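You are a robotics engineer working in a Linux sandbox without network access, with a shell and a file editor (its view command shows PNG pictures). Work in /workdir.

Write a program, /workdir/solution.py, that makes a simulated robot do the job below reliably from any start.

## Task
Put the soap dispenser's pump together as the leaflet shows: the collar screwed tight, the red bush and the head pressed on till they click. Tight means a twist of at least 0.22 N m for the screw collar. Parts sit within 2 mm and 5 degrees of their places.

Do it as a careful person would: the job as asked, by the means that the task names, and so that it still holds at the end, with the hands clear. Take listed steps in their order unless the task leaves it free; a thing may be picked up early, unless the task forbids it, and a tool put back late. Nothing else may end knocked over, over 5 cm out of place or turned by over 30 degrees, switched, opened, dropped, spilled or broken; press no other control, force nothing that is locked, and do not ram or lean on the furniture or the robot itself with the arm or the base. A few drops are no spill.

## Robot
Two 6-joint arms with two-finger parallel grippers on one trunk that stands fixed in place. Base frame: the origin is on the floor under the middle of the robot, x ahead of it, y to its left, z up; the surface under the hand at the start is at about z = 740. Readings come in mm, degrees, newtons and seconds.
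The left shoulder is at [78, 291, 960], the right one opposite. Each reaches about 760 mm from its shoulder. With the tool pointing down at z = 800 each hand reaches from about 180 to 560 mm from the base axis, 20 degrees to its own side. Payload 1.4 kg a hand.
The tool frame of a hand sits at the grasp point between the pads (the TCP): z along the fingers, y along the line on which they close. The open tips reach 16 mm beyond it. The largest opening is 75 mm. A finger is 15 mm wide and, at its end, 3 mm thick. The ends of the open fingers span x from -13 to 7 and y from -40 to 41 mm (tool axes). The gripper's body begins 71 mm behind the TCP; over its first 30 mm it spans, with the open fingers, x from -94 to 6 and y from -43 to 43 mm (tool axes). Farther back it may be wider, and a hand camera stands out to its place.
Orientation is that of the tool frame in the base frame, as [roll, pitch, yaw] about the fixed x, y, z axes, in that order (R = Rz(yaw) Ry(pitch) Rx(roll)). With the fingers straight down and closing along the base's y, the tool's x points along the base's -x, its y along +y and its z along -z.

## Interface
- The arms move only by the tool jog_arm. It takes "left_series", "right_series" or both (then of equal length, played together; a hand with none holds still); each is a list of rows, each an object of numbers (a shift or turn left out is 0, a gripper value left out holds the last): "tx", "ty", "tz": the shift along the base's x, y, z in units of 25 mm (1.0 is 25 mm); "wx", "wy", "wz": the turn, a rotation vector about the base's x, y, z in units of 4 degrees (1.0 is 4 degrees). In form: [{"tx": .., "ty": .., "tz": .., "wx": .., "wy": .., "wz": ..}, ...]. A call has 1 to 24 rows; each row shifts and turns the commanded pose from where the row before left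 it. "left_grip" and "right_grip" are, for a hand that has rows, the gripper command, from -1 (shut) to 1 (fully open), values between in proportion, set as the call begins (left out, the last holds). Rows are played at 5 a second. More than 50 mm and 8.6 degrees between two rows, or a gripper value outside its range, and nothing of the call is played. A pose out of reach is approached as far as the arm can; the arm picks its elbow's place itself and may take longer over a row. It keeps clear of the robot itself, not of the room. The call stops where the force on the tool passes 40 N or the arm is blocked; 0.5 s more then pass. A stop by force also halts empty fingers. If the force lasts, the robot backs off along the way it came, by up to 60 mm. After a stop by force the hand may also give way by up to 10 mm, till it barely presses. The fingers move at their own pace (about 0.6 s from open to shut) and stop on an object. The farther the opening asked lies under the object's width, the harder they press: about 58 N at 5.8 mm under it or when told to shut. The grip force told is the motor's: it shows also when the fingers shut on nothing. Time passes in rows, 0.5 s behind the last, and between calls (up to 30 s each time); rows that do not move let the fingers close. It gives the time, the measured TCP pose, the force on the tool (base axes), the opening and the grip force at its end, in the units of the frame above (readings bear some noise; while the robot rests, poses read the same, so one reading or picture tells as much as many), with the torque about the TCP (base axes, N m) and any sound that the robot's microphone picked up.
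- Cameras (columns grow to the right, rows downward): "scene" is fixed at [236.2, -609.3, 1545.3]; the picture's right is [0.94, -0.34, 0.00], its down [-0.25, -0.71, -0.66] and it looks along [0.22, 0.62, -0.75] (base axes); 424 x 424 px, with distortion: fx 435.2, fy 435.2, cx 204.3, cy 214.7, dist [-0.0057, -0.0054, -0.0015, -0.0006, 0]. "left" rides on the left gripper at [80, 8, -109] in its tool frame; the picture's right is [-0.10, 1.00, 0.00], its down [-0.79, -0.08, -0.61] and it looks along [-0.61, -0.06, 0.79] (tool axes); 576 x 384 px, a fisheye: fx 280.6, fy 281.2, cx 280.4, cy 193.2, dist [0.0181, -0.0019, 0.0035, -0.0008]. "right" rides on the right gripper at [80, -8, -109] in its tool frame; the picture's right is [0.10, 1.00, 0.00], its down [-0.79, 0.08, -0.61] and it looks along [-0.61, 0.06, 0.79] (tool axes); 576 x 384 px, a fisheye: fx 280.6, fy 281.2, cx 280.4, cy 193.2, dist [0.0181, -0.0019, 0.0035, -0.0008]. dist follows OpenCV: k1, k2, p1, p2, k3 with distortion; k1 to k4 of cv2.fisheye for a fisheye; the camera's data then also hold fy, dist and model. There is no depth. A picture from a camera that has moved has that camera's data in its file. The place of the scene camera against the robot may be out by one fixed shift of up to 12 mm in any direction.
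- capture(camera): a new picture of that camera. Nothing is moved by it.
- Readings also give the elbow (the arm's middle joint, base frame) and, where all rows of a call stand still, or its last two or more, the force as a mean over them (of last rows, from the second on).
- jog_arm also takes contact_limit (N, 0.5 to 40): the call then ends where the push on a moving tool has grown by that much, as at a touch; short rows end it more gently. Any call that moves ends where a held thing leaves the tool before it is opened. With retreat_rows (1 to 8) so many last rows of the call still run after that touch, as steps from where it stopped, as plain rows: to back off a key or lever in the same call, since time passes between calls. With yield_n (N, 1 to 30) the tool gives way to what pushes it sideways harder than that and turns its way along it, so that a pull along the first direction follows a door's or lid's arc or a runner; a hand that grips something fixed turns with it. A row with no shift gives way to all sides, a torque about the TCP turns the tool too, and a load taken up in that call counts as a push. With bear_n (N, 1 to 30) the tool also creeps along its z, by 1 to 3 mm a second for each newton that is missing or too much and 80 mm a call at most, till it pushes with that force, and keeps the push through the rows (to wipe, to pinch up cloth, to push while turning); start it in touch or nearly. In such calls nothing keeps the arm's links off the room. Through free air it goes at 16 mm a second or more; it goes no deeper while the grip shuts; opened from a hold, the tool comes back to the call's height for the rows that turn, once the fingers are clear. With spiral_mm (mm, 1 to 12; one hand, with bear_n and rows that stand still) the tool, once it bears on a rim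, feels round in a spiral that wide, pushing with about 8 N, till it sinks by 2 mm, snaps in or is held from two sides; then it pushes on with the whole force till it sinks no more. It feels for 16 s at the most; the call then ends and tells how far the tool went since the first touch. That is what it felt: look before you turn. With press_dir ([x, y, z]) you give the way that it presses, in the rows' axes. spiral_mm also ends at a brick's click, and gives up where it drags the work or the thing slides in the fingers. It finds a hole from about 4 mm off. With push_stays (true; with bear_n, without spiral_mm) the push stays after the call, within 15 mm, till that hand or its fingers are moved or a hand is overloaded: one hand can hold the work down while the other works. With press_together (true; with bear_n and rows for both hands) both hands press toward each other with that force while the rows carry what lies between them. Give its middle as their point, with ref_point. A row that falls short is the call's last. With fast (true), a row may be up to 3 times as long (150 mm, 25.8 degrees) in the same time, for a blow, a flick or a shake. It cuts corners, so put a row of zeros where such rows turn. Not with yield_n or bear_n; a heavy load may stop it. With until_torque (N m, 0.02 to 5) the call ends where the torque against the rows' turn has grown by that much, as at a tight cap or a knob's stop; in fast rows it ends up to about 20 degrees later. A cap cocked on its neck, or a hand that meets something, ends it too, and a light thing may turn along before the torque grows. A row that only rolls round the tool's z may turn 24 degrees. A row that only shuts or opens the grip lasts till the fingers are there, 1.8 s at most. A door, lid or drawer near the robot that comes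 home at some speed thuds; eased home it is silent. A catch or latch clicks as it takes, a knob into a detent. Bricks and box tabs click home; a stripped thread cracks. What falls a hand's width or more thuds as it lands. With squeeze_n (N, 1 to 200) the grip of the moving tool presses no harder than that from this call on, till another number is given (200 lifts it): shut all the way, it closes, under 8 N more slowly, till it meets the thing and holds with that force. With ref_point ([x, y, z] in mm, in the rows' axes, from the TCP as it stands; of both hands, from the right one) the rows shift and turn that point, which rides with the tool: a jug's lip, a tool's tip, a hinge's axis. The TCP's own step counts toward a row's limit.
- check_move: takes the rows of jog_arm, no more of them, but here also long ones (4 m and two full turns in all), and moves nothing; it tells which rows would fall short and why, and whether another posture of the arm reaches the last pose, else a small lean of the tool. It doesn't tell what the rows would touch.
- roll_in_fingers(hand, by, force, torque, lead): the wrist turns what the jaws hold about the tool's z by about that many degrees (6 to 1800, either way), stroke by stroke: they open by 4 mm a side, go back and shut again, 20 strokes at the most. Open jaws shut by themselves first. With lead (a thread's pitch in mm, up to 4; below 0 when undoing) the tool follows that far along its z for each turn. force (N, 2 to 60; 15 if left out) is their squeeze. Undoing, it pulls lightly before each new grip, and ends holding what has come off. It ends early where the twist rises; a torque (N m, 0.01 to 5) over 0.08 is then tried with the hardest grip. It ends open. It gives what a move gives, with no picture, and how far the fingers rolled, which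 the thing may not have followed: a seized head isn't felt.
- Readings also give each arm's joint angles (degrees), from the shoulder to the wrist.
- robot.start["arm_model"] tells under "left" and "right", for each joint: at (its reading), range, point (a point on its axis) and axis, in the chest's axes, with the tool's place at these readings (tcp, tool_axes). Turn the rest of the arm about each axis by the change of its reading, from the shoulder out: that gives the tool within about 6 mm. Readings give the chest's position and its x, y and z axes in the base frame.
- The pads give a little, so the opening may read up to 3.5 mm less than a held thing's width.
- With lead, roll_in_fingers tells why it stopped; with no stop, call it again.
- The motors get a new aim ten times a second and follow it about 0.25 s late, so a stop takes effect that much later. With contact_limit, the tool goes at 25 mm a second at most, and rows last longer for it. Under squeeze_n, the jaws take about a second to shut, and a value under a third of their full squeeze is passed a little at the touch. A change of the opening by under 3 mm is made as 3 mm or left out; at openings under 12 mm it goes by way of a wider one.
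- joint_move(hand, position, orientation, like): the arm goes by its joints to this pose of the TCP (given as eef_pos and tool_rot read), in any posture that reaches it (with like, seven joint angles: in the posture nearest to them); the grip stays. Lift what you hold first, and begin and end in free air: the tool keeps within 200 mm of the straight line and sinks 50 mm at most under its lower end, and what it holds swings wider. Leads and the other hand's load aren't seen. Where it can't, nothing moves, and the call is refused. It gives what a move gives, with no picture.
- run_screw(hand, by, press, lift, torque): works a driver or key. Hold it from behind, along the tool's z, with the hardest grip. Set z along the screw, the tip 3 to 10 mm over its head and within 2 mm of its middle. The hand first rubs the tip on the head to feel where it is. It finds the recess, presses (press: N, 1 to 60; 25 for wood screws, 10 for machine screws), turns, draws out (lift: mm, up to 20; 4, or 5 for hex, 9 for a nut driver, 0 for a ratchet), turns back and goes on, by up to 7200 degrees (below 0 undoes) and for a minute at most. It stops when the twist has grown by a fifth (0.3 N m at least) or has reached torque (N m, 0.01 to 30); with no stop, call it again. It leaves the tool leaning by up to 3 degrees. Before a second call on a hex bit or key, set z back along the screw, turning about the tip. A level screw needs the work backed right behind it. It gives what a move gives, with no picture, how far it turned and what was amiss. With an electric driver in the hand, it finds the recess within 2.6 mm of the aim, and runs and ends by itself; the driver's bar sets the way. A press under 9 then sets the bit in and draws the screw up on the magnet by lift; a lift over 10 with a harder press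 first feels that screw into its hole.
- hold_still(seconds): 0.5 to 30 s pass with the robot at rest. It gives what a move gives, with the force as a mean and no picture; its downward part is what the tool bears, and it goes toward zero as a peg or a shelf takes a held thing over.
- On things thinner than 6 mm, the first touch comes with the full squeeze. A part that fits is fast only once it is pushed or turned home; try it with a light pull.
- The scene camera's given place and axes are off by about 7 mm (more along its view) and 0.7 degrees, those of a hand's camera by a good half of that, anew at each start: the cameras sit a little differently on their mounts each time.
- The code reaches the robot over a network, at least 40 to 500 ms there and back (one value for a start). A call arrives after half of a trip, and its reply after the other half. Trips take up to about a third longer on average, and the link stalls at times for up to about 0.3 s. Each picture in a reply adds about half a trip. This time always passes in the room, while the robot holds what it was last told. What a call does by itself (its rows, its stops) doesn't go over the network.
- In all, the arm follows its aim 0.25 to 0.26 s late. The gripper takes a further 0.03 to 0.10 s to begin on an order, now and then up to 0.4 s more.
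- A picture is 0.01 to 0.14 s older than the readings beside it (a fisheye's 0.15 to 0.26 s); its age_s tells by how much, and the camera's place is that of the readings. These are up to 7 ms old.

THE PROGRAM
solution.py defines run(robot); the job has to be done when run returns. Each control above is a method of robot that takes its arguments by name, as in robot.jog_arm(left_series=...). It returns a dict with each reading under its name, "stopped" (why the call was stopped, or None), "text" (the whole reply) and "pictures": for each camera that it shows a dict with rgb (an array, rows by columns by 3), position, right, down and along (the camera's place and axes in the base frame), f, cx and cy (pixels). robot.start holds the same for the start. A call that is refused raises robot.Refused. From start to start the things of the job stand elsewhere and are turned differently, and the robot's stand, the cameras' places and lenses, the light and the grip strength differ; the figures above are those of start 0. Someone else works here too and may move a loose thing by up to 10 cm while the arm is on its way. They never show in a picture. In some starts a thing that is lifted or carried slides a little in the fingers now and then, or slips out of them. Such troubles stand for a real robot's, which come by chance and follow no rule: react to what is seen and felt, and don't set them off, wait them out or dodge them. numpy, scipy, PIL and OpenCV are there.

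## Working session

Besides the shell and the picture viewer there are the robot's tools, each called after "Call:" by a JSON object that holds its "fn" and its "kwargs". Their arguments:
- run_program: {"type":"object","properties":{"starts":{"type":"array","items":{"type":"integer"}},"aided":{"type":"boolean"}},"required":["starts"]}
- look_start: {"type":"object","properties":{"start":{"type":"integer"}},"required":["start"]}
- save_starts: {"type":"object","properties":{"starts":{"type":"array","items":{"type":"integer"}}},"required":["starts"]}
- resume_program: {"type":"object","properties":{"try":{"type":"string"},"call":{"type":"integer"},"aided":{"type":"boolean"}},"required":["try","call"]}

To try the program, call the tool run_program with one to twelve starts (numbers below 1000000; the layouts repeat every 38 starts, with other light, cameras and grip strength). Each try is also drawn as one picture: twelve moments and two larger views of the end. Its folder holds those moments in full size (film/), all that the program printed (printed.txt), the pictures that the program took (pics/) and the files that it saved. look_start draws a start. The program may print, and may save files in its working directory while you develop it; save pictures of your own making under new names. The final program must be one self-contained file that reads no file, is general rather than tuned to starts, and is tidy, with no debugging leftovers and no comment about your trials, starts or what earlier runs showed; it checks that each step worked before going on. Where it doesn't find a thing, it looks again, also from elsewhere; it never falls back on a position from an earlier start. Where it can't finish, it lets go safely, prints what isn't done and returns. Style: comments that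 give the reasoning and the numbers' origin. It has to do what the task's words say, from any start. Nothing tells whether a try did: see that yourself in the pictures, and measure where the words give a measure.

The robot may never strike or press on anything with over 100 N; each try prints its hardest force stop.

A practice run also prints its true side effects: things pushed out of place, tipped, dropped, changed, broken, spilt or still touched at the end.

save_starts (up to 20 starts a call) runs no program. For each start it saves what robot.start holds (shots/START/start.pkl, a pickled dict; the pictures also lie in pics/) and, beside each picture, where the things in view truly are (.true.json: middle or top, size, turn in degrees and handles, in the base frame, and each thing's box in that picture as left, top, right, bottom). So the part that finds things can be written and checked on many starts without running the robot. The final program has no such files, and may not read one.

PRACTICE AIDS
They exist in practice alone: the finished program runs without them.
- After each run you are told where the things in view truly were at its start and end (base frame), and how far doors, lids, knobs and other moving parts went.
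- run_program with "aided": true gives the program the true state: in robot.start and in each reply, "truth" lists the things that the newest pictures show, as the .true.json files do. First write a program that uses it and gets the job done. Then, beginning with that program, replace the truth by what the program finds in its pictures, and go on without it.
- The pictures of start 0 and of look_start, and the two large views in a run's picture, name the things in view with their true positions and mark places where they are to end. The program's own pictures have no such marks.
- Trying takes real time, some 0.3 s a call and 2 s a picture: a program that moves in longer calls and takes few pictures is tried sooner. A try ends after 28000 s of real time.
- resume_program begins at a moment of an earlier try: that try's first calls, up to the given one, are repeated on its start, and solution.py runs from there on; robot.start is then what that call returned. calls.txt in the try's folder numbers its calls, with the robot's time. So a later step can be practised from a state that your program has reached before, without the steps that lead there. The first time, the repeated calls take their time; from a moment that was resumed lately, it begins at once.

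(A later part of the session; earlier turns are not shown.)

```bash
cd /workdir; cat src/d_view.py src/e_belief.py
```

```text
# ======================================================================================
# Pictures, and fitting a known shape to one.
# ======================================================================================

# Colours as the hand cameras see them beside the grey table: hue, its play, and the least
# saturation; for the pale and dark ones, the range of brightness (the table has 100).
HUES = {'crimson': (1, 4, 0.55), 'orange': (10.5, 4, 0.55), 'wood': (33, 5, 0.35),
        'yellow': (45.5, 4.5, 0.35), 'teal': (184, 14, 0.22), 'blue': (223, 12, 0.4)}
GREYS = {'green': (30, 300), 'white': (50, 300), 'grey': (25, 70), 'black': (1, 48)}


def ramp(x, zero, one):
    return np.clip((x - zero) / (one - zero), 0, 1)


def disc(size):
    return cv2.getStructuringElement(cv2.MORPH_ELLIPSE, (size, size))


class View:
    """A hand camera's picture, scaled so that the grey table reads 100 in every channel."""

    def __init__(self, picture, table_grey):
        self.rgb = (picture['rgb'] * (100 / np.asarray(table_grey))).astype(np.float32)
        self.focal = np.array([picture['f'], picture['fy']])
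        self.centre = np.array([picture['cx'], picture['cy']])
        self.bend = np.r_[np.asarray(picture['dist'])[::-1], 1]
        self.soft = cv2.GaussianBlur(self.rgb, (0, 0), 0.8)
        self.light = self.rgb.mean(2)
        self.chroma = self.rgb @ np.exp(2j * np.pi * np.arange(3) / 3) / (self.light + 8)
        self.maps = {}

    def pixel(self, points):
        off = norm(points[..., :2]) + 1e-9
        theta = np.arctan2(off, points[..., 2])
        scale = theta * np.polyval(self.bend, theta ** 2) / off
        return self.centre + self.focal * points[..., :2] * scale[..., None]

    def ray(self, pixels):
        m = (np.asarray(pixels, float) - self.centre) / self.focal
        theta = bent = norm(m) + 1e-9
        for _ in range(5):
            theta = bent / np.polyval(self.bend, theta ** 2)
        return np.concatenate([m * (np.sin(theta) / bent)[..., None], np.cos(theta)[..., None]], -1)

    def shows(self, pixels, border=4):
        """Inside the frame and the lens's circle."""
        size = np.array(self.rgb.shape[1::-1])
        return (((pixels > border) & (pixels < size - 1 - border)).all(-1)
                & (norm(pixels - self.centre) < 285 - border))

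    def wires(self):
        """The spring mirrors its surroundings and has no colour of its own.  This gives a view
        that is bright wherever the picture is full of lines under five pixels wide."""
        if 'wires' not in self.maps:
            light = np.log(self.soft.mean(2) + 25)
            thin = cv2.morphologyEx(light, cv2.MORPH_CLOSE, disc(5)) - cv2.morphologyEx(light, cv2.MORPH_OPEN, disc(5))
            busy = cv2.GaussianBlur(cv2.morphologyEx(ramp(thin, 0.02, 0.07), cv2.MORPH_CLOSE, disc(7)), (0, 0), 1.0)
            view = self.maps['wires'] = copy.copy(self)
            view.rgb = view.soft = np.dstack([40 * busy] * 3)
            view.maps = {'steel': busy, 'wires': view}
        return self.maps['wires']

    def likeness(self, colour):
        """For each pixel, 0 to 1: how well it matches a colour, in light or in shade."""
        if colour not in self.maps:
            strength = np.abs(self.chroma)
            if colour in HUES:
                hue, play, least = HUES[colour]
                turned = self.chroma * np.exp(-1j * np.radians(hue))
                like = (ramp(turned.real, 0.55 * least, least)
                        * ramp(np.abs(np.angle(turned, deg=True)), 1.7 * play, play))
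            else:
                # Warm and cool light shift greys along the hue of 38 degrees; green lies across that.
                green = (self.chroma * np.exp(-1j * np.radians(128))).real
                dark, bright = GREYS[colour]
                like = (ramp(self.light, 0.7 * dark, dark) * ramp(self.light, 1.3 * bright, bright)
                        * ramp(strength, 0.35, 0.22)
                        * (ramp(green, 0.03, 0.07) if colour == 'green' else ramp(green, 0.1, 0.06)))
            self.maps[colour] = like.astype(np.float32)
        return self.maps[colour]


def sample(image, pixels, how=cv2.INTER_LINEAR):
    return cv2.remap(image, pixels.astype(np.float32), None, how, borderMode=cv2.BORDER_REPLICATE)


def on_rim(rows):
    return norm(rows[:, OUTWARD]) > 0


class Outline:
    """The points of a body's outline that a view shows, about `spacing` pixels apart.
    T is the body's pose and `others` lists (solids, pose), all in the camera's frame.
    `trusted` picks the rows of the outline to use."""

    def __init__(self, view, solids, T, others=(), spacing=2.0, trusted=None):
        eye = inverse(T)[:3, 3]
        parts = [solid.outline(eye) for solid in solids]
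        rows = np.vstack(parts)
        colours = np.repeat([solid.colour for solid in solids], [len(part) for part in parts])
        P = carry(T, rows[:, PLACE])
        length = rows[:, LENGTH] * norm(np.cross(rows[:, ALONG] @ T[:3, :3].T, unit(P)))
        covered = np.cumsum(length / norm(P) * view.focal[0] * (1 if trusted is None else trusted(rows)))
        self.spacing = max(spacing, covered[-1] * spacing / 1200)       # long outlines are thinned
        keep = np.diff((covered / self.spacing).astype(int), prepend=0) > 0
        keep[keep] = ~hidden(P[keep], np.zeros(3), [(solids, T)])
        self.whole = keep.sum()
        keep[keep] = view.shows(view.pixel(P[keep])) & ~hidden(P[keep], np.zeros(3), others)
        self.view, self.rows, self.colours = view, rows[keep], colours[keep]
        self.on_rim = on_rim(self.rows)
        self.count = keep.sum()

    def project(self, T):
        """Pixels, their normals (out of the body), and how a nudge of T moves them that way."""
        view, local, R = self.view, self.rows[:, PLACE], T[:3, :3]
        P = carry(T, local)
        pixels = view.pixel(P)
        J = np.stack([view.pixel(P + 1e-3 * axis) - pixels for axis in R.T], -1) * 1e3
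        along = unit(np.einsum('nij,nj->ni', J, self.rows[:, ALONG]))
        normals = along[:, ::-1] * [1, -1]
        outward = np.einsum('nij,nj->ni', J, self.rows[:, OUTWARD])
        normals *= np.where(np.sum(normals * outward, 1) < 0, -1, 1)[:, None]
        by_shift = np.einsum('ni,nij->nj', normals, J)
        return pixels, normals, np.c_[by_shift, np.radians(np.cross(local, by_shift))]

    def likeness(self, pixels):
        """How well the pixels (one row per point) match the colour of each point's solid."""
        out = np.zeros(pixels.shape[:2], np.float32)
        for colour in set(self.colours):
            mine = self.colours == colour
            out[mine] = sample(self.view.likeness(colour), pixels[mine])
        return out

    def edges(self, pixels, normals, reach):
        """Edges in the picture across each point: their offsets, and how much each looks like ours."""
        t = np.arange(-reach - 2, reach + 2.1, 0.5)
        line = pixels[:, None] + normals[:, None] * t[:, None]
        aside = (normals[:, ::-1] * [-1, 1])[:, None]
        rgb = sum(sample(self.view.rgb, line + k * aside, cv2.INTER_CUBIC) for k in (-1, 0, 1)) / 3
        step = norm(rgb[:, 2:] - rgb[:, :-2])
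        before, here, after = step[:, 2:-4], step[:, 3:-3], step[:, 4:-2]
        offsets = t[4:-4] + 0.25 * np.clip((before - after) / np.minimum(before - 2 * here + after, -1e-6), -1, 1)
        like = self.likeness(line)
        colour = np.where(self.on_rim[:, None], like[:, :-8], np.minimum(like[:, :-8], like[:, 8:]))
        # Grain gives steps of up to 4 per pixel; a step of 8 counts half.
        worth = ((here >= before) & (here > after)) * here ** 2 / (here ** 2 + 8 ** 2)
        return offsets, worth * (0.1 + 0.9 * colour)

    def search(self, T, reach):
        """The shift in the picture, within `reach` pixels, that lays the outline best on edges."""
        pixels, normals, _ = self.project(T)
        stride = 1 if reach < 14 else 2
        t = np.arange(-(reach // stride), reach // stride + 1) * stride
        shifts = np.stack(np.meshgrid(t, t), -1).reshape(-1, 2)
        at, n = pixels[:, None] + shifts, normals[:, None]
        aside = n[..., ::-1] * [-1, 1]
        soft = self.view.soft
        across = norm(sample(soft, at + 1.2 * n) - sample(soft, at - 1.2 * n))
        along = norm(sample(soft, at + 1.2 * aside) - sample(soft, at - 1.2 * aside))
        score = np.maximum(across - along, 0) / (across + 12) * (0.1 + 0.9 * self.likeness(at - 2 * n))
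        score = score.mean(0) * (1 - 0.15 * (norm(shifts) / reach) ** 2)
        return shifts[score.argmax()]


class Fit:
    """A body's pose in a view, from a guess with covariance `doubt` (in the body's own axes).

    It holds the pose T; what the picture alone says of the nudge from the guess (`info`, `pull`,
    as Belief.learn takes them); the `count` of outline points in sight; the `share` of them that
    lie on an edge; and the `surprise`, in standard deviations, of the pose found."""

    # Blur and shading move all edges of a body alike, which no number of points averages out:
    # by about this many pixels sideways, downward and out of the body.
    COMMON = np.array([0.15, 0.15, 0.5])

    def __init__(self, view, solids, guess, doubt, others=(), trusted=None):
        self.T, self.share, self.count, self.surprise = guess, 0.0, 0, np.inf
        prior = np.linalg.inv(doubt)
        common = self.COMMON
        if solids[0].colour == 'steel':
            view, trusted, common = view.wires(), on_rim, 3 * common
        outline = Outline(view, solids, guess, others, 4.0, trusted)
        if outline.count < 4:
            return
        _, normals, J = outline.project(guess)
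        play = np.sqrt(np.sum(J @ doubt * J, 1).max())
        if play > 1.2:
            shift = outline.search(guess, int(min(3 * play + 1, 40)))
            left = np.linalg.inv(J.T @ J + prior)
            self.T = nudge(guess, left @ J.T @ (normals @ shift))
            bend = J - normals @ np.linalg.lstsq(normals, J, rcond=None)[0]
            play = np.sqrt(np.sum(bend @ doubt * bend, 1).mean())
        start = np.clip(1.5 * play, 1.2, 5)
        # Each point is drawn to the edges near it; `blur` says how near, and shrinks.
        for k, blur in enumerate([*np.geomspace(start, 0.7, 3 + int(2 * start)), 0.7, 0.7]):
            if k % 3 == 0:
                outline = Outline(view, solids, self.T, others, 2.0, trusted)
                if outline.count < 8:
                    return
            pixels, normals, J = outline.project(self.T)
            offsets, worth = outline.edges(pixels, normals, int(2 * blur + 2))
            worth = worth * np.exp(-0.5 * (offsets / blur) ** 2)
            total = worth.sum(1)
            self.found = total / (total + 0.15)
            misses = np.sum(worth * offsets, 1) / (total + 1e-9) + J @ gap(guess, self.T)
            A = np.c_[J, normals, outline.on_rim]
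            weighed = A.T * self.found / 0.5 ** 2
            H, g = weighed @ A, weighed @ misses
            drop = H[:6, 6:] @ np.linalg.inv(H[6:, 6:] + np.diag(common ** -2))
            self.info, self.pull = H[:6, :6] - drop @ H[6:, :6], g[:6] - drop @ g[6:]
            step = np.linalg.solve(self.info + prior, self.pull)
            self.T = nudge(guess, step)
        self.outline, self.count = outline, outline.count
        self.share = np.average(self.found > 0.5, weights=0.2 + outline.on_rim)
        self.surprise = np.sqrt(step @ prior @ step)


# ======================================================================================
# The arms' build, and the belief about where everything truly is.
# ======================================================================================

TABLE = 740.0
SIDES = ('left', 'right')
SHOULDERS = {'left': (60, 300, 960), 'right': (60, -300, 960)}
# From robot.start['arm_model']: for each joint the offset that leads to it, its axis and its
# built-in bend.  The joints are base, shoulder, elbow, wrist pitch, wrist yaw and roll.
LINKS = [((0, 0, 0), 2, 0), ((20, 0, 0), 1, 0), ((0, 0, 264), 1, -13.76),
         ((0, 0, 252.24), 1, 13.76), ((0, 0, 74), 0, 0), ((0, 0, 0), 2, 0)]
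TOOL = pose((44, 0, 166.3))
# The joints' ranges, less a few degrees; the elbow is also kept off its straight position.
RANGES = np.array([(-140, 140), (-80, 110), (28, 168), (-84, 84), (-84, 84), (-113, 113)])
MOUNTS = {'left': pose((80, 8, -109), turn((-28.50, -31.35, 91.73))),
          'right': pose((80, -8, -109), turn((-30.61, -27.72, 81.03)))}
# Half the slack between each motor and its link, measured with the hand cameras.
SLACK = np.array([0.11, 0.025, 0.0, 0.03, 0.085, 0.03])


def links(q):
    """The frames behind the six joints and the tool's frame, from the arm's base.  q may be a stack."""
    T, frames = np.eye(4), []
    for j, (offset, axis, bend) in enumerate(LINKS):
        a, u, v = np.radians(q[..., j] + bend), (axis + 1) % 3, (axis + 2) % 3
        step = np.zeros(q.shape[:-1] + (4, 4)) + pose(offset)
        step[..., u, u] = step[..., v, v] = np.cos(a)
        step[..., v, u], step[..., u, v] = np.sin(a), -np.sin(a)
        T = T @ step
        frames.append(T)
    return np.stack(frames + [T @ TOOL], -3)


def joints_for(T):
    """The joint angles for tool poses given from the arm's base; NaN where out of reach."""
    R = T[..., :3, :3]
    x, y, z = np.moveaxis(T[..., :3, 3] - R @ TOOL[:3, 3], -1, 0)
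    base = np.arctan2(y, x)
    c, s = np.cos(base)[..., None], np.sin(base)[..., None]
    ahead, aside = c * R[..., 0, :] + s * R[..., 1, :], c * R[..., 1, :] - s * R[..., 0, :]
    dip = np.arctan2(ahead[..., 2], R[..., 2, 2]) % (2 * np.pi)
    upper, fore, wrist = (LINKS[j][0][2] for j in (2, 3, 4))
    r, z = np.hypot(x, y) - LINKS[1][0][0] - wrist * np.sin(dip), z - wrist * np.cos(dip)
    cosine = (r * r + z * z - upper ** 2 - fore ** 2) / (2 * upper * fore)
    elbow = np.arccos(np.where(np.abs(cosine) < 1, cosine, np.nan))
    shoulder = np.arctan2(r, z) - np.arctan2(fore * np.sin(elbow), upper + fore * np.cos(elbow))
    q = [base, shoulder, elbow, dip - shoulder - elbow, -np.arcsin(np.clip(aside[..., 2], -1, 1)),
         np.arctan2(aside[..., 0], aside[..., 1])]
    return np.degrees(np.stack(q, -1)) - [bend for _, _, bend in LINKS]


def adjoint(T):
    """Turns a nudge of the frame T into the same motion as a nudge of the frame T is given in."""
    A = np.kron(np.eye(2), T[:3, :3])
    A[:3, 3:] = np.radians(np.cross(T[:3, 3], T[:3, :3].T).T)
    return A


def joint_levers(q):
    """The nudge of the tool for one degree of each joint."""
    frames = links(q)
    back = inverse(frames[6])
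    return np.array([adjoint(back @ frames[j])[:, 3 + LINKS[j][1]] for j in range(6)]).T


def error_terms(q):
    """How an arm's 16 joint errors add to its motors' angles: six fixed offsets, the droop of the
    four loaded joints (as the sine of their link's lean), and six that wander as the arm moves."""
    lean = np.radians(np.cumsum(q[..., 1:4], -1))
    A = np.zeros(q.shape + (16,)) + np.c_[np.eye(6), np.zeros((6, 4)), np.eye(6)]
    A[..., [1, 2, 3], [6, 7, 8]] = np.sin(lean)
    A[..., 4, 9] = -np.sin(np.radians(q[..., 4])) * np.cos(lean[..., 2])
    return A


def spread(*deviations):
    return np.diag(np.square(np.array(deviations, float)))


class Known:
    """A pose T, and by J how it is nudged by an error in each number of the belief."""

    def __init__(self, T, J):
        self.T, self.J = T, J

    def __matmul__(self, other):
        if isinstance(other, Known):
            return Known(self.T @ other.T, adjoint(inverse(other.T)) @ self.J + other.J)
        return Known(self.T @ other, adjoint(inverse(other)) @ self.J)

    def seen_from(self, other):
        return Known(inverse(other.T), -adjoint(other.T) @ other.J) @ self


class Belief:
    """One Kalman filter over the arms' errors, the cameras' mounts and the things' poses.

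    The readings are several millimetres and degrees off, and the parts fit within one; so every
    picture is used to learn the arms along with the things.  A thing's pose is kept in the frame
    that it moves with: the room's, a hand's or another thing's."""

    WANDER = np.array([0.07, 0.05, 0.05, 0.08, 0.08, 0.08])     # what the model leaves unexplained

    def __init__(self, things):
        names = [side + what for side in SIDES for what in (' base', ' mount', ' joints')] + list(things)
        ends = np.cumsum([16 if name.endswith('joints') else 6 for name in names])
        self.slots = {name: slice(a, b) for name, a, b in zip(names, np.r_[0, ends], ends)}
        self.cov = np.zeros((ends[-1], ends[-1]))
        self.values, self.frames, self.shapes = {}, {}, dict(things)
        self.motors, self.slack = {}, {side: np.zeros(6) for side in SIDES}
        # The deviations are those of the arms and mounts from one setting-up to the next.
        for side in SIDES:
            self.put(side + ' base', pose(SHOULDERS[side]), spread(8, 5, 4, 0.4, 0.9, 0.4))
            self.put(side + ' mount', MOUNTS[side], spread(2.5, 2.5, 5, 0.35, 0.35, 0.35))
            slot = self.slots[side + ' joints']
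            self.values[side + ' joints'] = np.r_[np.zeros(6), 0.2, 0.1, 0.3, 0.3, np.zeros(6)]
            self.cov[slot, slot] = spread(0.8, 0.8, 0.8, 2.5, 2.5, 2.5, 0.4, 0.4, 0.4, 0.4, *self.WANDER)

    def fixed(self, T):
        return Known(T, np.zeros((6, len(self.cov))))

    def own(self, name):
        return Known(self.values[name], np.eye(len(self.cov))[self.slots[name]])

    def put(self, name, known, noise, frame='room'):
        """Sets a pose (plain or Known) within a frame, with added noise in its own axes."""
        known, slot = known if isinstance(known, Known) else self.fixed(known), self.slots[name]
        across = known.J @ self.cov
        within = across @ known.J.T + noise
        self.cov[slot], self.cov[:, slot] = across, across.T
        self.cov[slot, slot] = within
        self.values[name], self.frames[name] = known.T, frame

    def attach(self, name, frame, noise):
        self.put(name, self.where(name).seen_from(self.where(frame)), noise, frame)

    def loosen(self, name, noise):
        self.cov[self.slots[name], self.slots[name]] += noise

    def forget(self, name):
        self.values.pop(name, None)
        self.frames.pop(name, None)

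    def true_joints(self, side, q):
        return q + error_terms(q) @ self.values[side + ' joints']

    def where(self, name):
        """The Known pose in the room of a thing, or of a hand's tool."""
        if name == 'room':
            return self.fixed(np.eye(4))
        if name not in SIDES:
            return self.where(self.frames[name]) @ self.own(name)
        q = self.true_joints(name, self.motors[name]) + self.slack[name]
        arm = self.fixed(links(q)[6])
        arm.J[:, self.slots[name + ' joints']] = joint_levers(q) @ error_terms(self.motors[name])
        return self.own(name + ' base') @ arm

    def at(self, name):
        """The same as a plain pose."""
        if name == 'room':
            return np.eye(4)
        if name not in SIDES:
            return self.at(self.frames[name]) @ self.values[name]
        return self.values[name + ' base'] @ links(self.true_joints(name, self.motors[name]) + self.slack[name])[6]

    def camera(self, side):
        return self.where(side) @ self.own(side + ' mount')

    def doubt(self, known):
        return known.J @ self.cov @ known.J.T

    def learn(self, known, info, pull):
        """Takes in a measured nudge of a Known pose, as its information and information * nudge."""
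        gain = self.cov @ known.J.T @ np.linalg.inv(np.eye(6) + info @ self.doubt(known))
        step = gain @ pull
        self.cov = self.cov - gain @ info @ known.J @ self.cov
        self.cov = (self.cov + self.cov.T) / 2
        for name, value in self.values.items():
            mine = step[self.slots[name]]
            self.values[name] = nudge(value, mine) if value.ndim == 2 else value + mine

    def move(self, side, q):
        """Takes in the motors' new angles.  The links trail them by the slack."""
        change = q - self.motors.get(side, q)
        slack = np.clip(self.slack[side] - change, -SLACK, SLACK)
        self.shake(side, 1 - np.exp(-norm(change) / 25), 0.3 * np.abs(slack - self.slack[side]))
        self.motors[side], self.slack[side] = q, slack

    def shake(self, side, share, extra=0.0):
        """Forgets a share of the arm's wandering errors."""
        end = self.slots[side + ' joints'].stop
        slot, kept = slice(end - 6, end), 1 - share
        self.values[side + ' joints'][-6:] *= kept
        self.cov[slot] *= kept
        self.cov[:, slot] *= kept
        self.cov[slot, slot] += np.diag((1 - kept ** 2) * self.WANDER ** 2 + extra ** 2)
```

```bash
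cd /workdir; cat src/f_arm.py src/g_room.py
```

```text
# ======================================================================================
# Moving an arm.
# ======================================================================================

class Trouble(Exception):
    """A step didn't work; the text says how."""


# Friction stops each motor this far short of its aim, give or take SCATTER (degrees).
DEAD_BAND = np.array([0.19, 0.48, 0.40, 0.28, 0.31, 0.25])
SCATTER = 0.13
OPEN = 75.0


def between(A, B, share):
    """The pose part of the way from A to B, on a straight line."""
    return nudge(A, share * gap(A, B))


def ramp_to(a, b, pace):
    """Even steps from one posture to another: `pace` mm and 6.5 degrees of the tool at most."""
    tools = links(a + (b - a) * np.linspace(0, 1, 5)[:, None])[:, 6]
    steps = np.array([gap(A, B) for A, B in zip(tools, tools[1:])])
    count = int(4 * max(norm(steps[:, :3]).max() / pace, norm(steps[:, 3:]).max() / 6.5, np.abs(b - a).max() / 40)) + 1
    return a + (b - a) * np.arange(1, count + 1)[:, None] / count


class Arm:
    """Moves are planned in the motors' angles and handed over as rows of tool steps, so that each
    joint's dead band can be made up for by itself."""

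    def __init__(self, side, robot, belief):
        self.side, self.robot, self.belief = side, robot, belief
        self.other, self.load, self.grey = None, None, None
        self.note(robot.start)
        self.aim = self.q.copy()        # where the motors were last told to go
        self.bias = np.zeros(6)         # the aim, less the reading, at which a motor doesn't push

    @property
    def q(self):
        return self.belief.motors[self.side]

    @property
    def tool(self):
        return self.belief.at(self.side)

    def note(self, reply):
        """Takes the readings of a reply.  The joint angles are rounded to 0.1 degree, which is
        0.7 mm at the tool, so they are refined by the tool's and the elbow's readings."""
        side, mirror = self.side, 1 if self.side == 'right' else -1
        a = reply[side + '_joint angles']
        rough = np.array([mirror * a[0], a[1], a[3], a[4], mirror * (a[5] - 90), mirror * a[6]])
        roll, pitch, yaw = reply[side + '_tool_rot']
        read = pose(np.subtract(reply[side + '_eef_pos'], SHOULDERS[side]),
                    turn(yaw * EZ) @ turn(pitch * EY) @ turn(roll * EX))
        elbow = np.subtract(reply[side + '_elbow'], SHOULDERS[side])

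        def misses(step):
            frames = links(rough + step)
            off = gap(read, frames[6])
            return np.r_[step / 0.04, off[:3] / 0.1, off[3:] / 0.04, (frames[2, :3, 3] - elbow) / 0.1]

        self.belief.move(side, rough - np.linalg.lstsq(slopes(misses, 6), misses(np.zeros(6)), rcond=None)[0])
        self.opening = reply[side + '_grip_width']
        self.force = np.array(reply.get(side + '_mean force', reply[side + '_wrist_force']))
        self.reply = reply

    def motors_for(self, T):
        """The motors' angles that truly put the tool at T (or a stack); NaN where none do."""
        true = joints_for(inverse(self.belief.values[self.side + ' base']) @ T)
        q = true
        for _ in range(2):
            q = q + true - self.belief.true_joints(self.side, q)
        return np.where(((q > RANGES[:, 0]) & (q < RANGES[:, 1])).all(-1, keepdims=True), q, np.nan)

    def frames(self, q):
        return self.belief.values[self.side + ' base'] @ links(self.belief.true_joints(self.side, q))

    def play(self, aims, opening=None, **options):
        """Sends the motors through the aims, one a row.  Returns why it stopped short, or None."""
        if opening is not None:
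            options[self.side + '_grip'] = float(np.clip(2 * opening / OPEN - 1, -1, 1))
        aims = [*ramp_to(self.aim, aims[0], 40), *aims[1:]]
        for first in range(0, len(aims), 24):
            batch = np.array([self.aim, *aims[first:first + 24]])
            tools = links(batch)[:, 6]
            steps = [np.r_[(B - A)[:3, 3] / 25, turn_vector(B[:3, :3] @ A[:3, :3].T) / 4]
                     for A, B in zip(tools, tools[1:])]
            rows = [dict(zip(('tx', 'ty', 'tz', 'wx', 'wy', 'wz'), step.tolist())) for step in steps]
            self.note(self.robot.jog_arm(**{self.side + '_series': rows}, **options))
            self.aim = batch[-1]
            # After a stop, or a row that fell short, the robot's own aim is about where the arm is.
            if self.reply['stopped']:
                self.aim = self.q + self.bias
                return self.reply['stopped']
        return None

    def follow(self, path, pace=30.0, free=True, **options):
        """Goes through motor angles, `pace` mm a row at most, leading each joint by its dead band.
        In `free` air, what is left of the way teaches the bias."""
        aims = []
        for a, b in zip([self.q, *path], path):
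            way = np.clip((b - a) / 0.1, -1, 1)
            aims += list(ramp_to(a, b, pace) + self.bias + way * DEAD_BAND)
        stopped = self.play(aims + aims[-1:], **options)
        if free and not stopped:
            short = path[-1] - self.q
            if np.abs(short).max() > 2.5:
                log('SHORT', self.side, path[-1], self.q, self.other.q, self.reply['text'][:300])
                self.aim = self.q + self.bias
                return 'fell short'
            self.bias += 0.3 * short * (np.abs(b - a) > 0.3)
        return stopped

    def straight(self, goal, start=None):
        """Motor angles along the straight line to the tool pose `goal`."""
        start = self.tool if start is None else start
        step = gap(start, goal)
        count = int(max(norm(step[:3]) / 10, norm(step[3:]) / 5)) + 1
        return self.motors_for(np.array([between(start, goal, k / count) for k in range(1, count + 1)]))

    def line(self, goal, pace=15.0, **options):
        path = self.straight(goal)
        if np.isnan(path).any():
            raise Trouble('a straight move leaves the reach of the arm')
        return self.follow(path, pace, **options)

    def step_joints(self, change):
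        """A small move of some joints, while the others rest in the middle of their dead bands."""
        way, start = np.sign(change), self.q
        change = change + (way * SLACK + self.belief.slack[self.side]) * (way != 0)
        aim = start + change + self.bias + way * DEAD_BAND
        self.play([(self.aim + aim) / 2, aim])
        self.bias += 0.35 * np.clip(start + change - self.q, -0.5, 0.5)

    def settle(self, goal, tip, across=0.4, along=1.0, tilt=1.0, axis=EZ, tries=10):
        """Brings the tool's point `tip` to where it is in the pose `goal`, within tolerances across
        and along an axis of the room.  Every joint that moves adds its scatter, so each step
        takes the few joints that promise the least error.  Returns whether it got there."""
        to_axis = swing(axis, EZ)
        for attempt in range(tries + 1):
            T = self.tool
            into = to_axis @ T[:3, :3]
            weigh = np.diag(1 / np.array([across, across, along, tilt, tilt, 5 * tilt]))
            weigh = weigh @ np.kron(np.eye(2), into) @ adjoint(pose(-tip))
            miss = weigh @ gap(T, goal)
            if max(norm(miss[:2]), abs(miss[2]), norm(miss[3:])) < 1:
                return True
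            if attempt == tries:
                return False
            levers, best = weigh @ joint_levers(self.q), (np.inf, None)
            for chosen in (np.arange(1, 64)[:, None] >> np.arange(6)) % 2 > 0:
                A, change = levers[:, chosen], np.zeros(6)
                change[chosen] = np.linalg.solve(A.T @ A + 1e-3 * np.eye(chosen.sum()), A.T @ miss)
                # Scatter counts half: an unlucky step can be taken again.
                cost = norm(miss - levers @ change) ** 2 + 0.5 * SCATTER ** 2 * np.sum(A * A)
                best = min(best, (cost, change), key=lambda option: option[0])
            self.step_joints(best[1])

    def fingers(self, opening, squeeze=None):
        options = {} if squeeze is None else {'squeeze_n': squeeze}
        self.play([self.aim] * (1 if squeeze is None else 6), opening, **options)

    def photo(self):
        picture = self.robot.capture(camera=self.side)['pictures'][self.side]
        return View(picture, self.grey)


# ======================================================================================
# Keeping clear: the arms as balls, against the things as the belief has them.
# ======================================================================================

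STAND = [box('grey', (-200, 140), (-380, 380), (0, 895), 200)] + [
    cup('grey', 75, 0, 895, 1020, (x, y, 0)) for x, y, _ in SHOULDERS.values()]
FAR = 40.0          # clearances are told up to this


def finger_balls(opening):
    """Balls (x, y, z, radius) that fill the two fingers, in the tool's frame."""
    balls = []
    for z in (14.5, 12, 9, 5, 0, -6, -13, -22, -33, -46):
        radius = np.interp(z, (-58, -13, 16), (11, 3.1, 1.3))
        near, far = np.interp(z, (-58, 16), (9.5, 7)) - radius, np.interp(z, (-58, 16), (-68, -5.5)) + radius
        y = opening / 2 + radius + np.interp(z, (-58, 16), (2, 0))
        for x in np.linspace(near, far, int((near - far) / max(2 * radius, 4)) + 2):
            balls += [(x, y, z, radius), (x, -y, z, radius)]
    return np.array(balls)


def arm_balls(side, opening):
    """Balls round an arm, by link.  Those far from the fingertips are made larger, as a small
    turn of the hand moves them more."""
    reach = max(26, opening / 2 + 5)
    body = [(x, y, -76, 27) for x in (-76, -44, -10) for y in np.linspace(-reach, reach, 4)]
    motor = [(-44, 0, -110, 42), (-44, 0, -140, 42)]
    camera = [(x, MOUNTS[side][1, 3], -111, radius) for x, radius in ((82, 24), (55, 15), (30, 15), (5, 15))]
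    return {1: np.array([(0, 0, z, 50) for z in (150, 210)]),
            2: np.array([(0, 0, z, 48) for z in (0, 65, 130, 190, 252)]),
            4: np.array([(0, 0, 0, 48)]),
            6: np.vstack([finger_balls(opening), body, motor, camera])}


def load_balls(name):
    """Balls round a carried thing, in its own frame."""
    balls = []
    for solid in SHAPES[name]:
        if isinstance(solid, Round):
            ends = min(solid.radius / 2, (solid.high - solid.low) / 2)
            heights = np.linspace(solid.low + ends, solid.high - ends, int((solid.high - solid.low) / 10) + 2)
            balls += [(0, 0, z, solid.radius) for z in heights]
        else:
            balls += [(*corner, 3) for corner in solid.corners]
    return np.array(balls)


def placed_balls(arm, q, opening, with_load):
    """Centres (posture, ball, xyz) and radii of an arm's balls for a stack of postures."""
    frames, sets = arm.frames(q), arm_balls(arm.side, opening)
    if with_load and arm.load:
        balls = load_balls(arm.load)
        sets[6] = np.vstack([sets[6], np.c_[carry(arm.belief.values[arm.load], balls[:, :3]), balls[:, 3]]])
    centres = [np.einsum('nij,mj->nmi', frames[:, k, :3, :3], balls[:, :3]) + frames[:, k, None, :3, 3]
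               for k, balls in sets.items()]
    return np.concatenate(centres, 1), np.concatenate([balls[:, 3] for balls in sets.values()])


def ball_clearance(centres, radii, bodies):
    """The least distance, for each row of balls, to the bodies [(solids, pose)]."""
    out = np.full(centres.shape[:2], FAR)
    radii = np.broadcast_to(radii, out.shape)
    for solids, T in bodies:
        back = inverse(T)
        for solid in solids:
            near = norm(centres - carry(T, solid.middle)) < solid.extent + radii + FAR
            if near.any():
                out[near] = np.minimum(out[near], solid.distance(carry(back, centres[near])) - radii[near])
    return out.min(1)


def standing(belief, skip=()):
    """The things that aren't in a hand, as (solids, pose)."""
    return [(SHAPES[name], belief.at(name)) for name in SHAPES
            if name in belief.values and name not in skip and belief.frames[name] not in SIDES]


def clearance(arm, q, opening=None, skip=(), with_load=False, mind_other=True):
    """How far the arm stays from everything, in each of a stack of postures (-FAR if NaN)."""
    out, real = np.full(len(q), -FAR), ~np.isnan(q).any(1)
    if real.any():
        centres, radii = placed_balls(arm, q[real], arm.opening if opening is None else opening, with_load)
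        least = np.minimum((centres[..., 2] - radii).min(1) - TABLE,
                           ball_clearance(centres, radii, standing(arm.belief, skip) + [(STAND, np.eye(4))]))
        out[real] = np.minimum(least, apart(centres, radii, arm.other, arm.other.q[None]) if mind_other else FAR)
    return out


def apart(centres, radii, other, q):
    """The least distance of each row of balls to the other arm in the postures q."""
    theirs, sizes = placed_balls(other, q, other.opening, True)
    # Of the fingers' many small balls, every third will do at this distance.
    mine, used = (radii > 12) | (np.arange(len(radii)) % 3 == 0), (sizes > 12) | (np.arange(len(sizes)) % 3 == 0)
    gaps = cdist(centres[:, mine].reshape(-1, 3), theirs[:, used].reshape(-1, 3)) - np.tile(sizes[used], len(q))
    return (gaps.min(1).reshape(len(centres), -1) - radii[mine]).min(1) - 6


def route(arm, goal, room=14.0):
    """Postures that take the arm and its load to the posture `goal`, `room` mm clear of everything
    (less close to either end, if it begins or ends in a tight place).  None if there is no way."""
    start = arm.q
    ends = clearance(arm, np.array([start, goal]), with_load=True)
    tips = arm.frames(np.array([start, goal]))[:, 6, :3, 3]

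    def free(a, b):
        q = a + (b - a) * np.linspace(0, 1, int(np.abs(b - a).max() / 1.5) + 2)[:, None]
        away = norm(arm.frames(q)[:, 6, None, :3, 3] - tips)
        return (clearance(arm, q, with_load=True) >= np.minimum(room, (ends - 1 + 0.1 * away).min(1))).all()

    def raised(q, shoulder, elbow=0.0):
        return np.clip(q + [0, -shoulder, elbow, shoulder - elbow, 0, 0], *RANGES.T)

    if free(start, goal):
        return [goal]
    lifts = [(7, 0), (14, 0), (14, 10), (22, 0), (25, 20), (32, 10), (40, 30)]
    ups = [q for q in (raised(start, *lift) for lift in lifts) if free(start, q)] + [start]
    downs = [q for q in (raised(goal, *lift) for lift in lifts) if free(q, goal)] + [goal]
    pairs = sorted(((a, b) for a in ups for b in downs), key=lambda p: norm(p[0] - start) + norm(p[1] - goal))
    for a, b in pairs[1:]:
        if free(a, b):
            return [a, b, goal]
    for via in np.random.default_rng(0).normal(HOME[arm.side], (25, 12, 15, 20, 20, 25), (60, 6)):
        via = np.clip(via, *RANGES.T)
        if clearance(arm, via[None], with_load=True)[0] > room:
            a = next((q for q in ups if free(q, via)), None)
            b = next((q for q in downs if a is not None and free(via, q)), None)
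            if b is not None:
                return [a, via, b, goal]
    return None


def hand_turn(heading, pitch):
    """The hand with its fingers down, then swung forward by `pitch`, seen to face `heading`."""
    return turn(heading * EZ) @ turn(-pitch * EY) @ np.diag([-1.0, 1, -1])


# Where an arm waits: above its own side of the table, clear of the middle.
HOME = {side: joints_for(pose((250, 40 * sign, 60), hand_turn(0, 15))) for side, sign in zip(SIDES, (1, -1))}


def travel(arm, goal, pace=35.0):
    path = route(arm, goal)
    if path is None:
        raise Trouble('no free way for the %s arm' % arm.side)
    stopped = arm.follow(path, pace)
    if stopped:
        raise Trouble('the %s arm stopped: %s' % (arm.side, stopped))
```

```bash
cd /workdir; cat src/h_eyes.py src/j_hands.py src/k_fit.py
```

```text
# ======================================================================================
# Looking: pictures go into the belief.
# ======================================================================================

FIT_SLACK = spread(0.15, 0.15, 0.15, 0.2, 0.2, 0.2)


def sight_blockers(arm, camera, skip=()):
    """Everything that may stand in the way of a camera at this pose, in its frame."""
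    belief, back = arm.belief, inverse(camera)
    things = [(belief.shapes[name], belief.at(name)) for name in SHAPES if name in belief.values and name not in skip]
    return [(solids, back @ T) for solids, T in things + [(gripper(arm.other.opening), arm.other.tool)]] + [
        (gripper(arm.opening), inverse(belief.values[arm.side + ' mount']))]


def learn_mount(arm, view):
    """The fingers' outline tells how the camera sits on the hand.  Only their ends are alike."""
    belief = arm.belief
    seen = belief.fixed(np.eye(4)).seen_from(belief.own(arm.side + ' mount'))
    fit = Fit(view, gripper(arm.opening), seen.T, belief.doubt(seen) + FIT_SLACK,
              trusted=lambda rows: (rows[:, 2] > -44) & on_rim(rows) & (np.abs(rows[:, 2] + 12.9) > 0.01))
    if fit.share > 0.6:
        belief.learn(seen, fit.info / 2, fit.pull / 2)
    return fit


def fit_thing(arm, view, name, noise=0.0):
    belief = arm.belief
    camera = belief.camera(arm.side)
    seen = belief.where(name).seen_from(camera)
    blockers = sight_blockers(arm, camera.T, [name])
    return seen, Fit(view, belief.shapes[name], seen.T, belief.doubt(seen) + FIT_SLACK + noise, blockers)


def shift_noise(belief, name):
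    """How far a thing may have shifted unnoticed: in the fingers, on the bottle or over the table."""
    frame, middle = belief.frames[name], pose(SHAPES[name][0].middle)
    if frame != 'room':
        return adjoint(middle) @ (spread(4, 4, 4, 9, 9, 9) if frame in SIDES else spread(1, 1, 3, 3, 3, 9)) @ adjoint(middle).T
    A = adjoint(middle @ pose(R=belief.at(name)[:3, :3].T))
    return A @ spread(6, 6, 0.2, 0.3, 0.3, 5) @ A.T


def look(arm, names, view=None):
    """Takes a picture and learns from each of the named things that is found about where the belief
    has it.  Returns name: True (found), False (in sight, but not there) or None (out of sight)."""
    view, found, belief = view or arm.photo(), {}, arm.belief
    for name in names:
        seen, fit = fit_thing(arm, view, name)
        if fit.count >= 15 and (fit.share < 0.75 or fit.surprise > 4):
            noise = shift_noise(belief, name)
            _, wider = fit_thing(arm, view, name, noise)
            if wider.share > max(0.65, fit.share + (0.08 if fit.surprise < 4 else -0.05)):
                belief.loosen(name, noise)
                fit = wider
        found[name] = None if fit.count < 15 else bool(fit.share > 0.6 and fit.surprise < 4)
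        if found[name]:
            belief.learn(seen, fit.info, fit.pull)
    return found


def table_grey(picture):
    """The table's colour in this camera: the commonest near-grey where the table should be."""
    view = View(picture, (100, 100, 100))
    camera = pose(picture['position'], np.c_[picture['right'], picture['down'], picture['along']])
    spots = np.array([(x, y, TABLE) for x in range(220, 640, 8) for y in range(-450, 450, 8)])
    pixels = view.pixel(carry(inverse(camera), spots))
    # The gripper fills the lower middle of the picture.
    pixels = pixels[view.shows(pixels) & (pixels[:, 1] < 150 + 0.4 * np.abs(pixels[:, 0] - 280))]
    colours = sample(view.rgb, pixels[None])[0] + 1
    grey = np.median(colours, 0)
    for _ in range(3):
        ratio = np.log(colours / grey)
        grey = np.median(colours[(np.ptp(ratio, axis=1) < 0.12) & (np.abs(ratio.mean(1)) < 0.4)], 0)
    return grey


def vantage(arm, points, headings, best_heading, avoid=None, distances=(150, 180, 220), dips=(15, 25, 35)):
    """A posture from which the arm's camera sees all the points past its own fingers.  `headings`
    and `dips` are directions of sight to choose from; `avoid` holds postures of the other arm."""
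    middle, mount = np.mean(points, 0), arm.belief.values[arm.side + ' mount']
    options = np.array([(h, dip, d, aside, pitch) for h in headings for dip in dips for d in distances
                        for aside in (-40, -25, 0, 25, 40) for pitch in range(50 - dip, 90 - dip, 10)], float)
    turns = {key: hand_turn(*key) for key in {(h + aside, pitch) for h, _, _, aside, pitch in options}}
    tools = np.tile(np.eye(4), (len(options), 1, 1))
    tools[:, :3, :3] = [turns[h + aside, pitch] for h, _, _, aside, pitch in options]
    h, dip = np.radians(options[:, :2].T)
    sight = np.c_[np.cos(h) * np.cos(dip), np.sin(h) * np.cos(dip), -np.sin(dip)]
    tools[:, :3, 3] = middle - options[:, 2:3] * sight - tools[:, :3, :3] @ mount[:3, 3]
    q = arm.motors_for(tools)
    cost = (options[:, 2] / 10 + np.abs(options[:, 0] - best_heading) / 5 + np.abs(options[:, 1] - np.median(dips)) / 5
            + np.abs(options[:, 3]) / 25 + np.abs(q[:, 4]) / 40)
    hand = [(gripper(arm.opening), np.eye(4))]
    for k in np.argsort(cost)[:np.isfinite(cost).sum()]:
        local = carry(inverse(tools[k]), points)
        seen = unit(carry(inverse(mount), local))
        # The picture spans 39 degrees up and down and 57 to the sides.
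        if (np.abs(seen[:, :2]) > (0.75, 0.56)).any() or hidden(local, mount[:3, 3], hand).any():
            continue
        if clearance(arm, q[k:k + 1], mind_other=avoid is None)[0] < 16:
            continue
        if avoid is None or apart(*placed_balls(arm, q[k:k + 1], arm.opening, False), arm.other, avoid)[0] > 22:
            return q[k]
    return None


# ======================================================================================
# Taking a thing up and setting it down.
# ======================================================================================

# How each thing is held: the height on it that the fingertips reach down to, its width
# there, the squeeze (N), and how far it must rise to come free of any holder.
HOLDS = {'bottle': (127, 32, 40, 35), 'ring': (5.2, 32.8, 3, 35), 'barrel': (65, 31.5, 12, 35),
         'tube': (63, 16, 12, 72), 'ball': (2, 12, 8, 35), 'spring': (22, 17, 6, 35),
         'piston': (52, 9, 20, 35), 'bush': (7.5, 21, 30, 35), 'collar': (8, 41, 20, 35),
         'head': (13, 32, 30, 35)}
HOVER = 35.0


def hand_on(floor, heading, pitch):
    """The tool's pose, in a part's frame, with the lowest corner of the fingertips at `floor`.
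    The corner is set off from the part's axis so that the axis crosses the pads."""
    R = hand_turn(heading, pitch)
    corner, sign = ((7, 0, 15.1), -1) if pitch >= 0 else ((-6, 0, 15.1), 1)
    off = sign * np.interp(abs(pitch), (0, 45, 90), (6, 0, -4))
    return pose(turn(heading * EZ) @ (off, 0, floor) - R @ corner, R)


def strain(q):
    """A cost that grows as the wrist leaves its middle and the joints near their ends."""
    margin = np.minimum(q - RANGES[:, 0], RANGES[:, 1] - q).min(-1)
    return np.abs(q[..., 4]) / 20 + np.abs(q[..., 5]) / 60 + np.maximum(12 - margin, 0) / 3


def choose_grip(arms, name):
    """The best (arm, tool pose in the thing's frame, opening), or None."""
    floor, width, _, rise = HOLDS[name]
    T = arms[0].belief.at(name)
    if name == 'head':
        headings = [h + k for h in (0, 180) for k in (-36, -18, 0, 18, 36)]      # clear of the spout
    else:
        headings = np.degrees(np.arctan2(T[2, 1], T[2, 0])) + np.arange(0, 360, 15)
    options = np.array([(h, p) for h in headings for p in range(-40, 91, 10)])
    grips = np.array([hand_on(floor, *option) for option in options])
    best = (np.inf, None)
    for arm in arms:
        q = np.array([arm.motors_for(shifted(T @ grips, up * EZ)) for up in (0, 5, rise)])
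        for k, play in enumerate((14, 8, 4.5)):
            room = [clearance(arm, stage, width + play, [name], mind_other=False) for stage in q]
            cost = (strain(q).max(0) + np.abs(options[:, 1] - 15) / 15 + 1.5 * k
                    + np.maximum(6 - np.minimum(room[1], room[2]), 0) + norm(T[:2, 3] - SHOULDERS[arm.side][:2]) / 200)
            cost[np.min(room, 0) < 0.3] = np.inf
            if cost.min() < best[0]:
                best = cost.min(), (arm, grips[cost.argmin()], width + play)
    return best[1]


def landmarks(belief):
    return [name for name in ('long', 'short', 'bottle') if name in belief.values and belief.frames[name] == 'room']


def make_way(arm, postures):
    """Sends the other arm home if it is near where this one is going."""
    if apart(*placed_balls(arm, postures, arm.opening, True), arm.other, arm.other.q[None]).min() < 35:
        travel(arm.other, HOME[arm.other.side])


def clasp(arm, name):
    """The shut fingers leave a thing as it was, but for bringing its axis to their middle."""
    belief, height = arm.belief, HOLDS[name][0] + 3
    held = inverse(arm.tool) @ belief.at(name)
    A = adjoint(inverse(held) @ pose(carry(held, height * EZ)))
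    belief.attach(name, arm.side, A @ spread(0.3, 4, 0.3, 5, 1.5, 5) @ A.T)
    middle = belief.own(name) @ pose(height * EZ)
    across = middle.T[1, :3]
    H = np.array([np.r_[across, 0, 0, 0] / 0.15, np.r_[0, 0, 0, np.cross(EZ, across)] / 1.0])
    belief.learn(middle, H.T @ H, -H.T @ (middle.T[1, 3] / 0.15, np.degrees(across[2]) / 1.0))
    arm.load = name
    if name == 'ring':
        across = belief.values[name][1, :3]
        turned = belief.own(name) @ pose(R=swing(EY, across * (1, 1, 0)))
        belief.put(name, turned, spread(0, 0, 0, 0, 0, 3), arm.side)
        belief.shapes[name] = [Squashed(SHAPES[name][0], arm.opening / HOLDS[name][1])]


def pick(arms, name):
    """Takes a thing from where it stands.  Returns the arm that holds it."""
    belief = arms[0].belief
    choice = choose_grip(arms, name)
    if choice is None:
        raise Trouble('no hand can get at the ' + name)
    arm, grip, opening = choice
    _, width, squeeze, rise = HOLDS[name]
    log('pick', name, arm.side, 'opening', opening, 'pitch %.0f' % angle(-grip[:3, 2], EZ))
    about = [name] + [other for other in landmarks(belief) if other != name]
    above = arm.motors_for(shifted(belief.at(name) @ grip, HOVER * EZ))
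    make_way(arm, above[None])
    travel(arm, above)
    for height in (12, 0):
        if not look(arm, about)[name]:
            raise Trouble('the %s is not where it was' % name)
        arm.line(shifted(belief.at(name) @ grip, height * EZ), opening=opening)
    look(arm, [name])
    ok = arm.settle(belief.at(name) @ grip, 13 * EZ, across=1.0, along=0.7, tilt=2.5)
    log('   at grip', ok, gap(arm.tool, belief.at(name) @ grip))
    arm.fingers(25 if name == 'ring' else 0, squeeze)
    log('   shut', arm.opening, arm.reply[arm.side + '_grasp_force'])
    if name != 'ring' and abs(arm.opening - width + 1) > 3.5:
        raise Trouble('the fingers did not close on the ' + name)
    clasp(arm, name)
    arm.line(shifted(arm.tool, rise * EZ))
    if not look(arm, [name])[name]:
        raise Trouble('the %s did not come along' % name)
    log('   in hand', gap(inverse(grip), belief.values[name]), arm.opening)
    return arm


def upright_at(arm, R, point):
    """The tool's pose nearest to the rotation R that holds the load upright with its foot at a point."""
    held = arm.belief.values[arm.load]
    R = swing(R @ held[:3, 2], EZ) @ R
    return pose(point - R @ held[:3, 3], R)


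def choose_heading(arm, point, rise, skip=()):
    """The hand's best rotation for holding its load upright at a point and `rise` above it."""
    first = upright_at(arm, arm.tool[:3, :3], point)[:3, :3]
    tools = np.array([upright_at(arm, turn(h * EZ) @ first, point) for h in range(0, 360, 6)])
    q = np.array([arm.motors_for(shifted(tools, up * EZ)) for up in (0, rise)])
    room = np.min([clearance(arm, stage, skip=skip, mind_other=False) for stage in q], 0)
    cost = np.where(room > 3, strain(q).max(0) + np.maximum(12 - room, 0) / 3, np.inf)
    if not np.isfinite(cost.min()):
        raise Trouble('the %s arm cannot bring the %s there' % (arm.side, arm.load))
    return tools[cost.argmin(), :3, :3]


def release(arm, frame, noise, rise=HOVER):
    name = arm.load
    arm.belief.attach(name, frame, noise)
    arm.load, arm.belief.shapes[name] = None, SHAPES[name]
    arm.fingers(HOLDS[name][1] + 9)
    arm.line(shifted(arm.tool, rise * EZ))


def stand(belief, name, height, deviation):
    """Takes in that a thing stands upright with its foot at a height."""
    known = belief.where(name)
    R = known.T[:3, :3]
    H = np.array([np.r_[R[2], 0, 0, 0], np.r_[0, 0, 0, R[0]], np.r_[0, 0, 0, R[1]]]) / deviation
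    miss = np.r_[height - known.T[2, 3], turn_vector(swing(R[:, 2], EZ))[:2]] / deviation
    belief.learn(known, H.T @ H, H.T @ miss)


def set_down(arm, spot):
    """Stands the load on the table."""
    belief, name, point = arm.belief, arm.load, np.r_[spot, TABLE]
    R = choose_heading(arm, point, HOVER, [name])
    above = arm.motors_for(upright_at(arm, R, point + HOVER * EZ))
    make_way(arm, above[None])
    travel(arm, above, 25)
    log('   force', arm.force, arm.bias)
    look(arm, [name] + landmarks(belief))
    arm.line(upright_at(arm, R, point + 6 * EZ))
    arm.settle(upright_at(arm, R, point + 4 * EZ), belief.values[name][:3, 3], across=5, along=2, tilt=1)
    arm.line(upright_at(arm, R, point - 5 * EZ), 3, free=False)
    log('   down', belief.at(name)[:3, 3], arm.force)
    release(arm, 'room', spread(3, 3, 2, 2, 2, 2))
    stand(belief, name, TABLE, 0.1)
    look(arm, [name])


# ======================================================================================
# Putting a part in.
# ======================================================================================

# For each part, as heights of its foot on the bottle's axis: the thing that takes it, where it
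# enters (twice if it must pass two rims), where it is let go, and where it then rests.
BARREL = 77.3
SEATS = {'ring': ('bottle', [142], 137, 136),
         'barrel': ('ring', [146], BARREL + 6, BARREL),
         'tube': ('barrel', [BARREL + 80, BARREL + 20], BARREL + 18, BARREL - 55),
         'ball': ('barrel', [BARREL + 80], BARREL + 79.5, BARREL + 12),
         'spring': ('barrel', [BARREL + 80], BARREL + 60, BARREL + 24),
         'piston': ('barrel', [BARREL + 80], BARREL + 62, BARREL + 59),
         'bush': ('piston', [BARREL + 126, BARREL + 80], BARREL + 77, BARREL + 73.5),
         'collar': ('bush', [BARREL + 126, BARREL + 88.5 - 19.6], 137, 129.3),
         'head': ('piston', [BARREL + 126], BARREL + 120, BARREL + 114)}


def on_axis(belief, host, height):
    """The point at a height above the bottle's foot that lies over the top of the host."""
    top = carry(belief.at(host), max(solid.high for solid in SHAPES[host]) * EZ)
    return np.r_[top[:2], belief.at('bottle')[2, 3] + height]


def watch(arm, points, postures):
    """Brings the other hand's camera to where it sees the points from the side."""
    helper, middle = arm.other, np.mean(points, 0)
    bearing = lambda eye: np.degrees(np.arctan2(*(middle[:2] - eye[:2])[::-1]))
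    own = bearing(np.array(SHOULDERS[helper.side]))
    q = vantage(helper, points, own + np.arange(-30, 31, 15), own, postures)
    if q is None:
        raise Trouble('no place for the second camera')
    travel(helper, q)


def enter(arm, R, host, height, depth=3.0):
    """Lines the load up just over a rim, by both cameras, and dips it in."""
    belief, name = arm.belief, arm.load
    about = list(dict.fromkeys([name, host, 'bottle']))
    for lead in (7, 3):
        found = look(arm.other, about), look(arm, about)
        if not all(any(f[n] for f in found) for n in (name, host)):
            raise Trouble('the %s and the %s are not both in sight' % (name, host))
        if lead > 3:
            arm.line(upright_at(arm, R, on_axis(belief, host, height + 3)), 6)
    goal = upright_at(arm, R, on_axis(belief, host, height))
    foot = belief.values[name][:3, 3]
    way = goal[:3, :3] @ (adjoint(pose(-foot)) @ joint_levers(arm.q)[:, 1])[:3]
    ok = arm.settle(shifted(goal, 2.5 * way / way[2]), foot, across=0.35, along=1.3, tilt=1.0, axis=unit(way))
    rel = belief.where(name).seen_from(belief.where(host))
    log('   lined up', ok, belief.at(name)[:3, 3] - on_axis(belief, host, height), 'tilt %.1f' % angle(belief.at(name)[:3, 2], EZ), 'sd', np.sqrt(np.diag(belief.doubt(rel))))
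    drop = belief.at(name)[2, 3] - goal[2, 3] - (goal[:3, :3] @ foot)[2] + depth
    arm.step_joints(np.eye(6)[1] * drop / -way[2])
    log('   dipped', belief.at(name)[:3, 3] - on_axis(belief, host, height), arm.force)


def lower(arm, R, host, height):
    """Takes the load straight down, in steps so short that a snag pushes with a few newtons only."""
    belief, step = arm.belief, 5.0
    above = lambda: belief.at(arm.load)[2, 3] - on_axis(belief, host, height)[2]
    while above() > 1.2:
        before, step = above(), min(step, above())
        arm.line(upright_at(arm, R, on_axis(belief, host, height + before - step)), 5, free=False)
        log('   lower', belief.at(arm.load)[:3, 3] - on_axis(belief, host, height), arm.force)
        if before - above() < step - 2.5:
            raise Trouble('the %s is stuck' % arm.load)
        step += 4


def insert(arm):
    belief, name = arm.belief, arm.load
    host, rims, free, seat = SEATS[name]
    R = choose_heading(arm, on_axis(belief, host, free), rims[0] + 20 - free, [name, *SEATS, 'bottle'])
    postures = arm.motors_for(np.array([upright_at(arm, R, on_axis(belief, host, h)) for h in (rims[0] + 20, rims[-1], free)]))
    watch(arm, [on_axis(belief, host, h) for h in (rims[0] - 25, rims[0], rims[0] + 20)], postures)
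    travel(arm, postures[0])
    for rim in rims:
        arm.line(upright_at(arm, R, on_axis(belief, host, rim + 8)), 6, free=rim == rims[0])
        enter(arm, R, host, rim, min(3, rim - free))
    lower(arm, R, host, free)
    log('   in', belief.at(name)[:3, 3] - on_axis(belief, host, free), arm.force)
    look(arm.other, [name, 'bottle'])
    return R


def seat(arm):
    belief, name = arm.belief, arm.load
    host, rims, free, height = SEATS[name]
    release(arm, 'bottle', np.zeros((6, 6)), 30)
    x, y, _ = carry(inverse(belief.at('bottle')), on_axis(belief, host, height))
    belief.put(name, pose((x, y, height), swing(belief.values[name][:3, 2], EZ) @ belief.values[name][:3, :3]), spread(0.5, 0.5, 1.5, 0.7, 0.7, 3), 'bottle')
    about = [name, 'bottle']
    look(arm.other, about)
    look(arm, about)
    log('   seated', belief.values[name][:3, 3], 'tilt %.1f' % angle(belief.at(name)[:3, 2], EZ))
```

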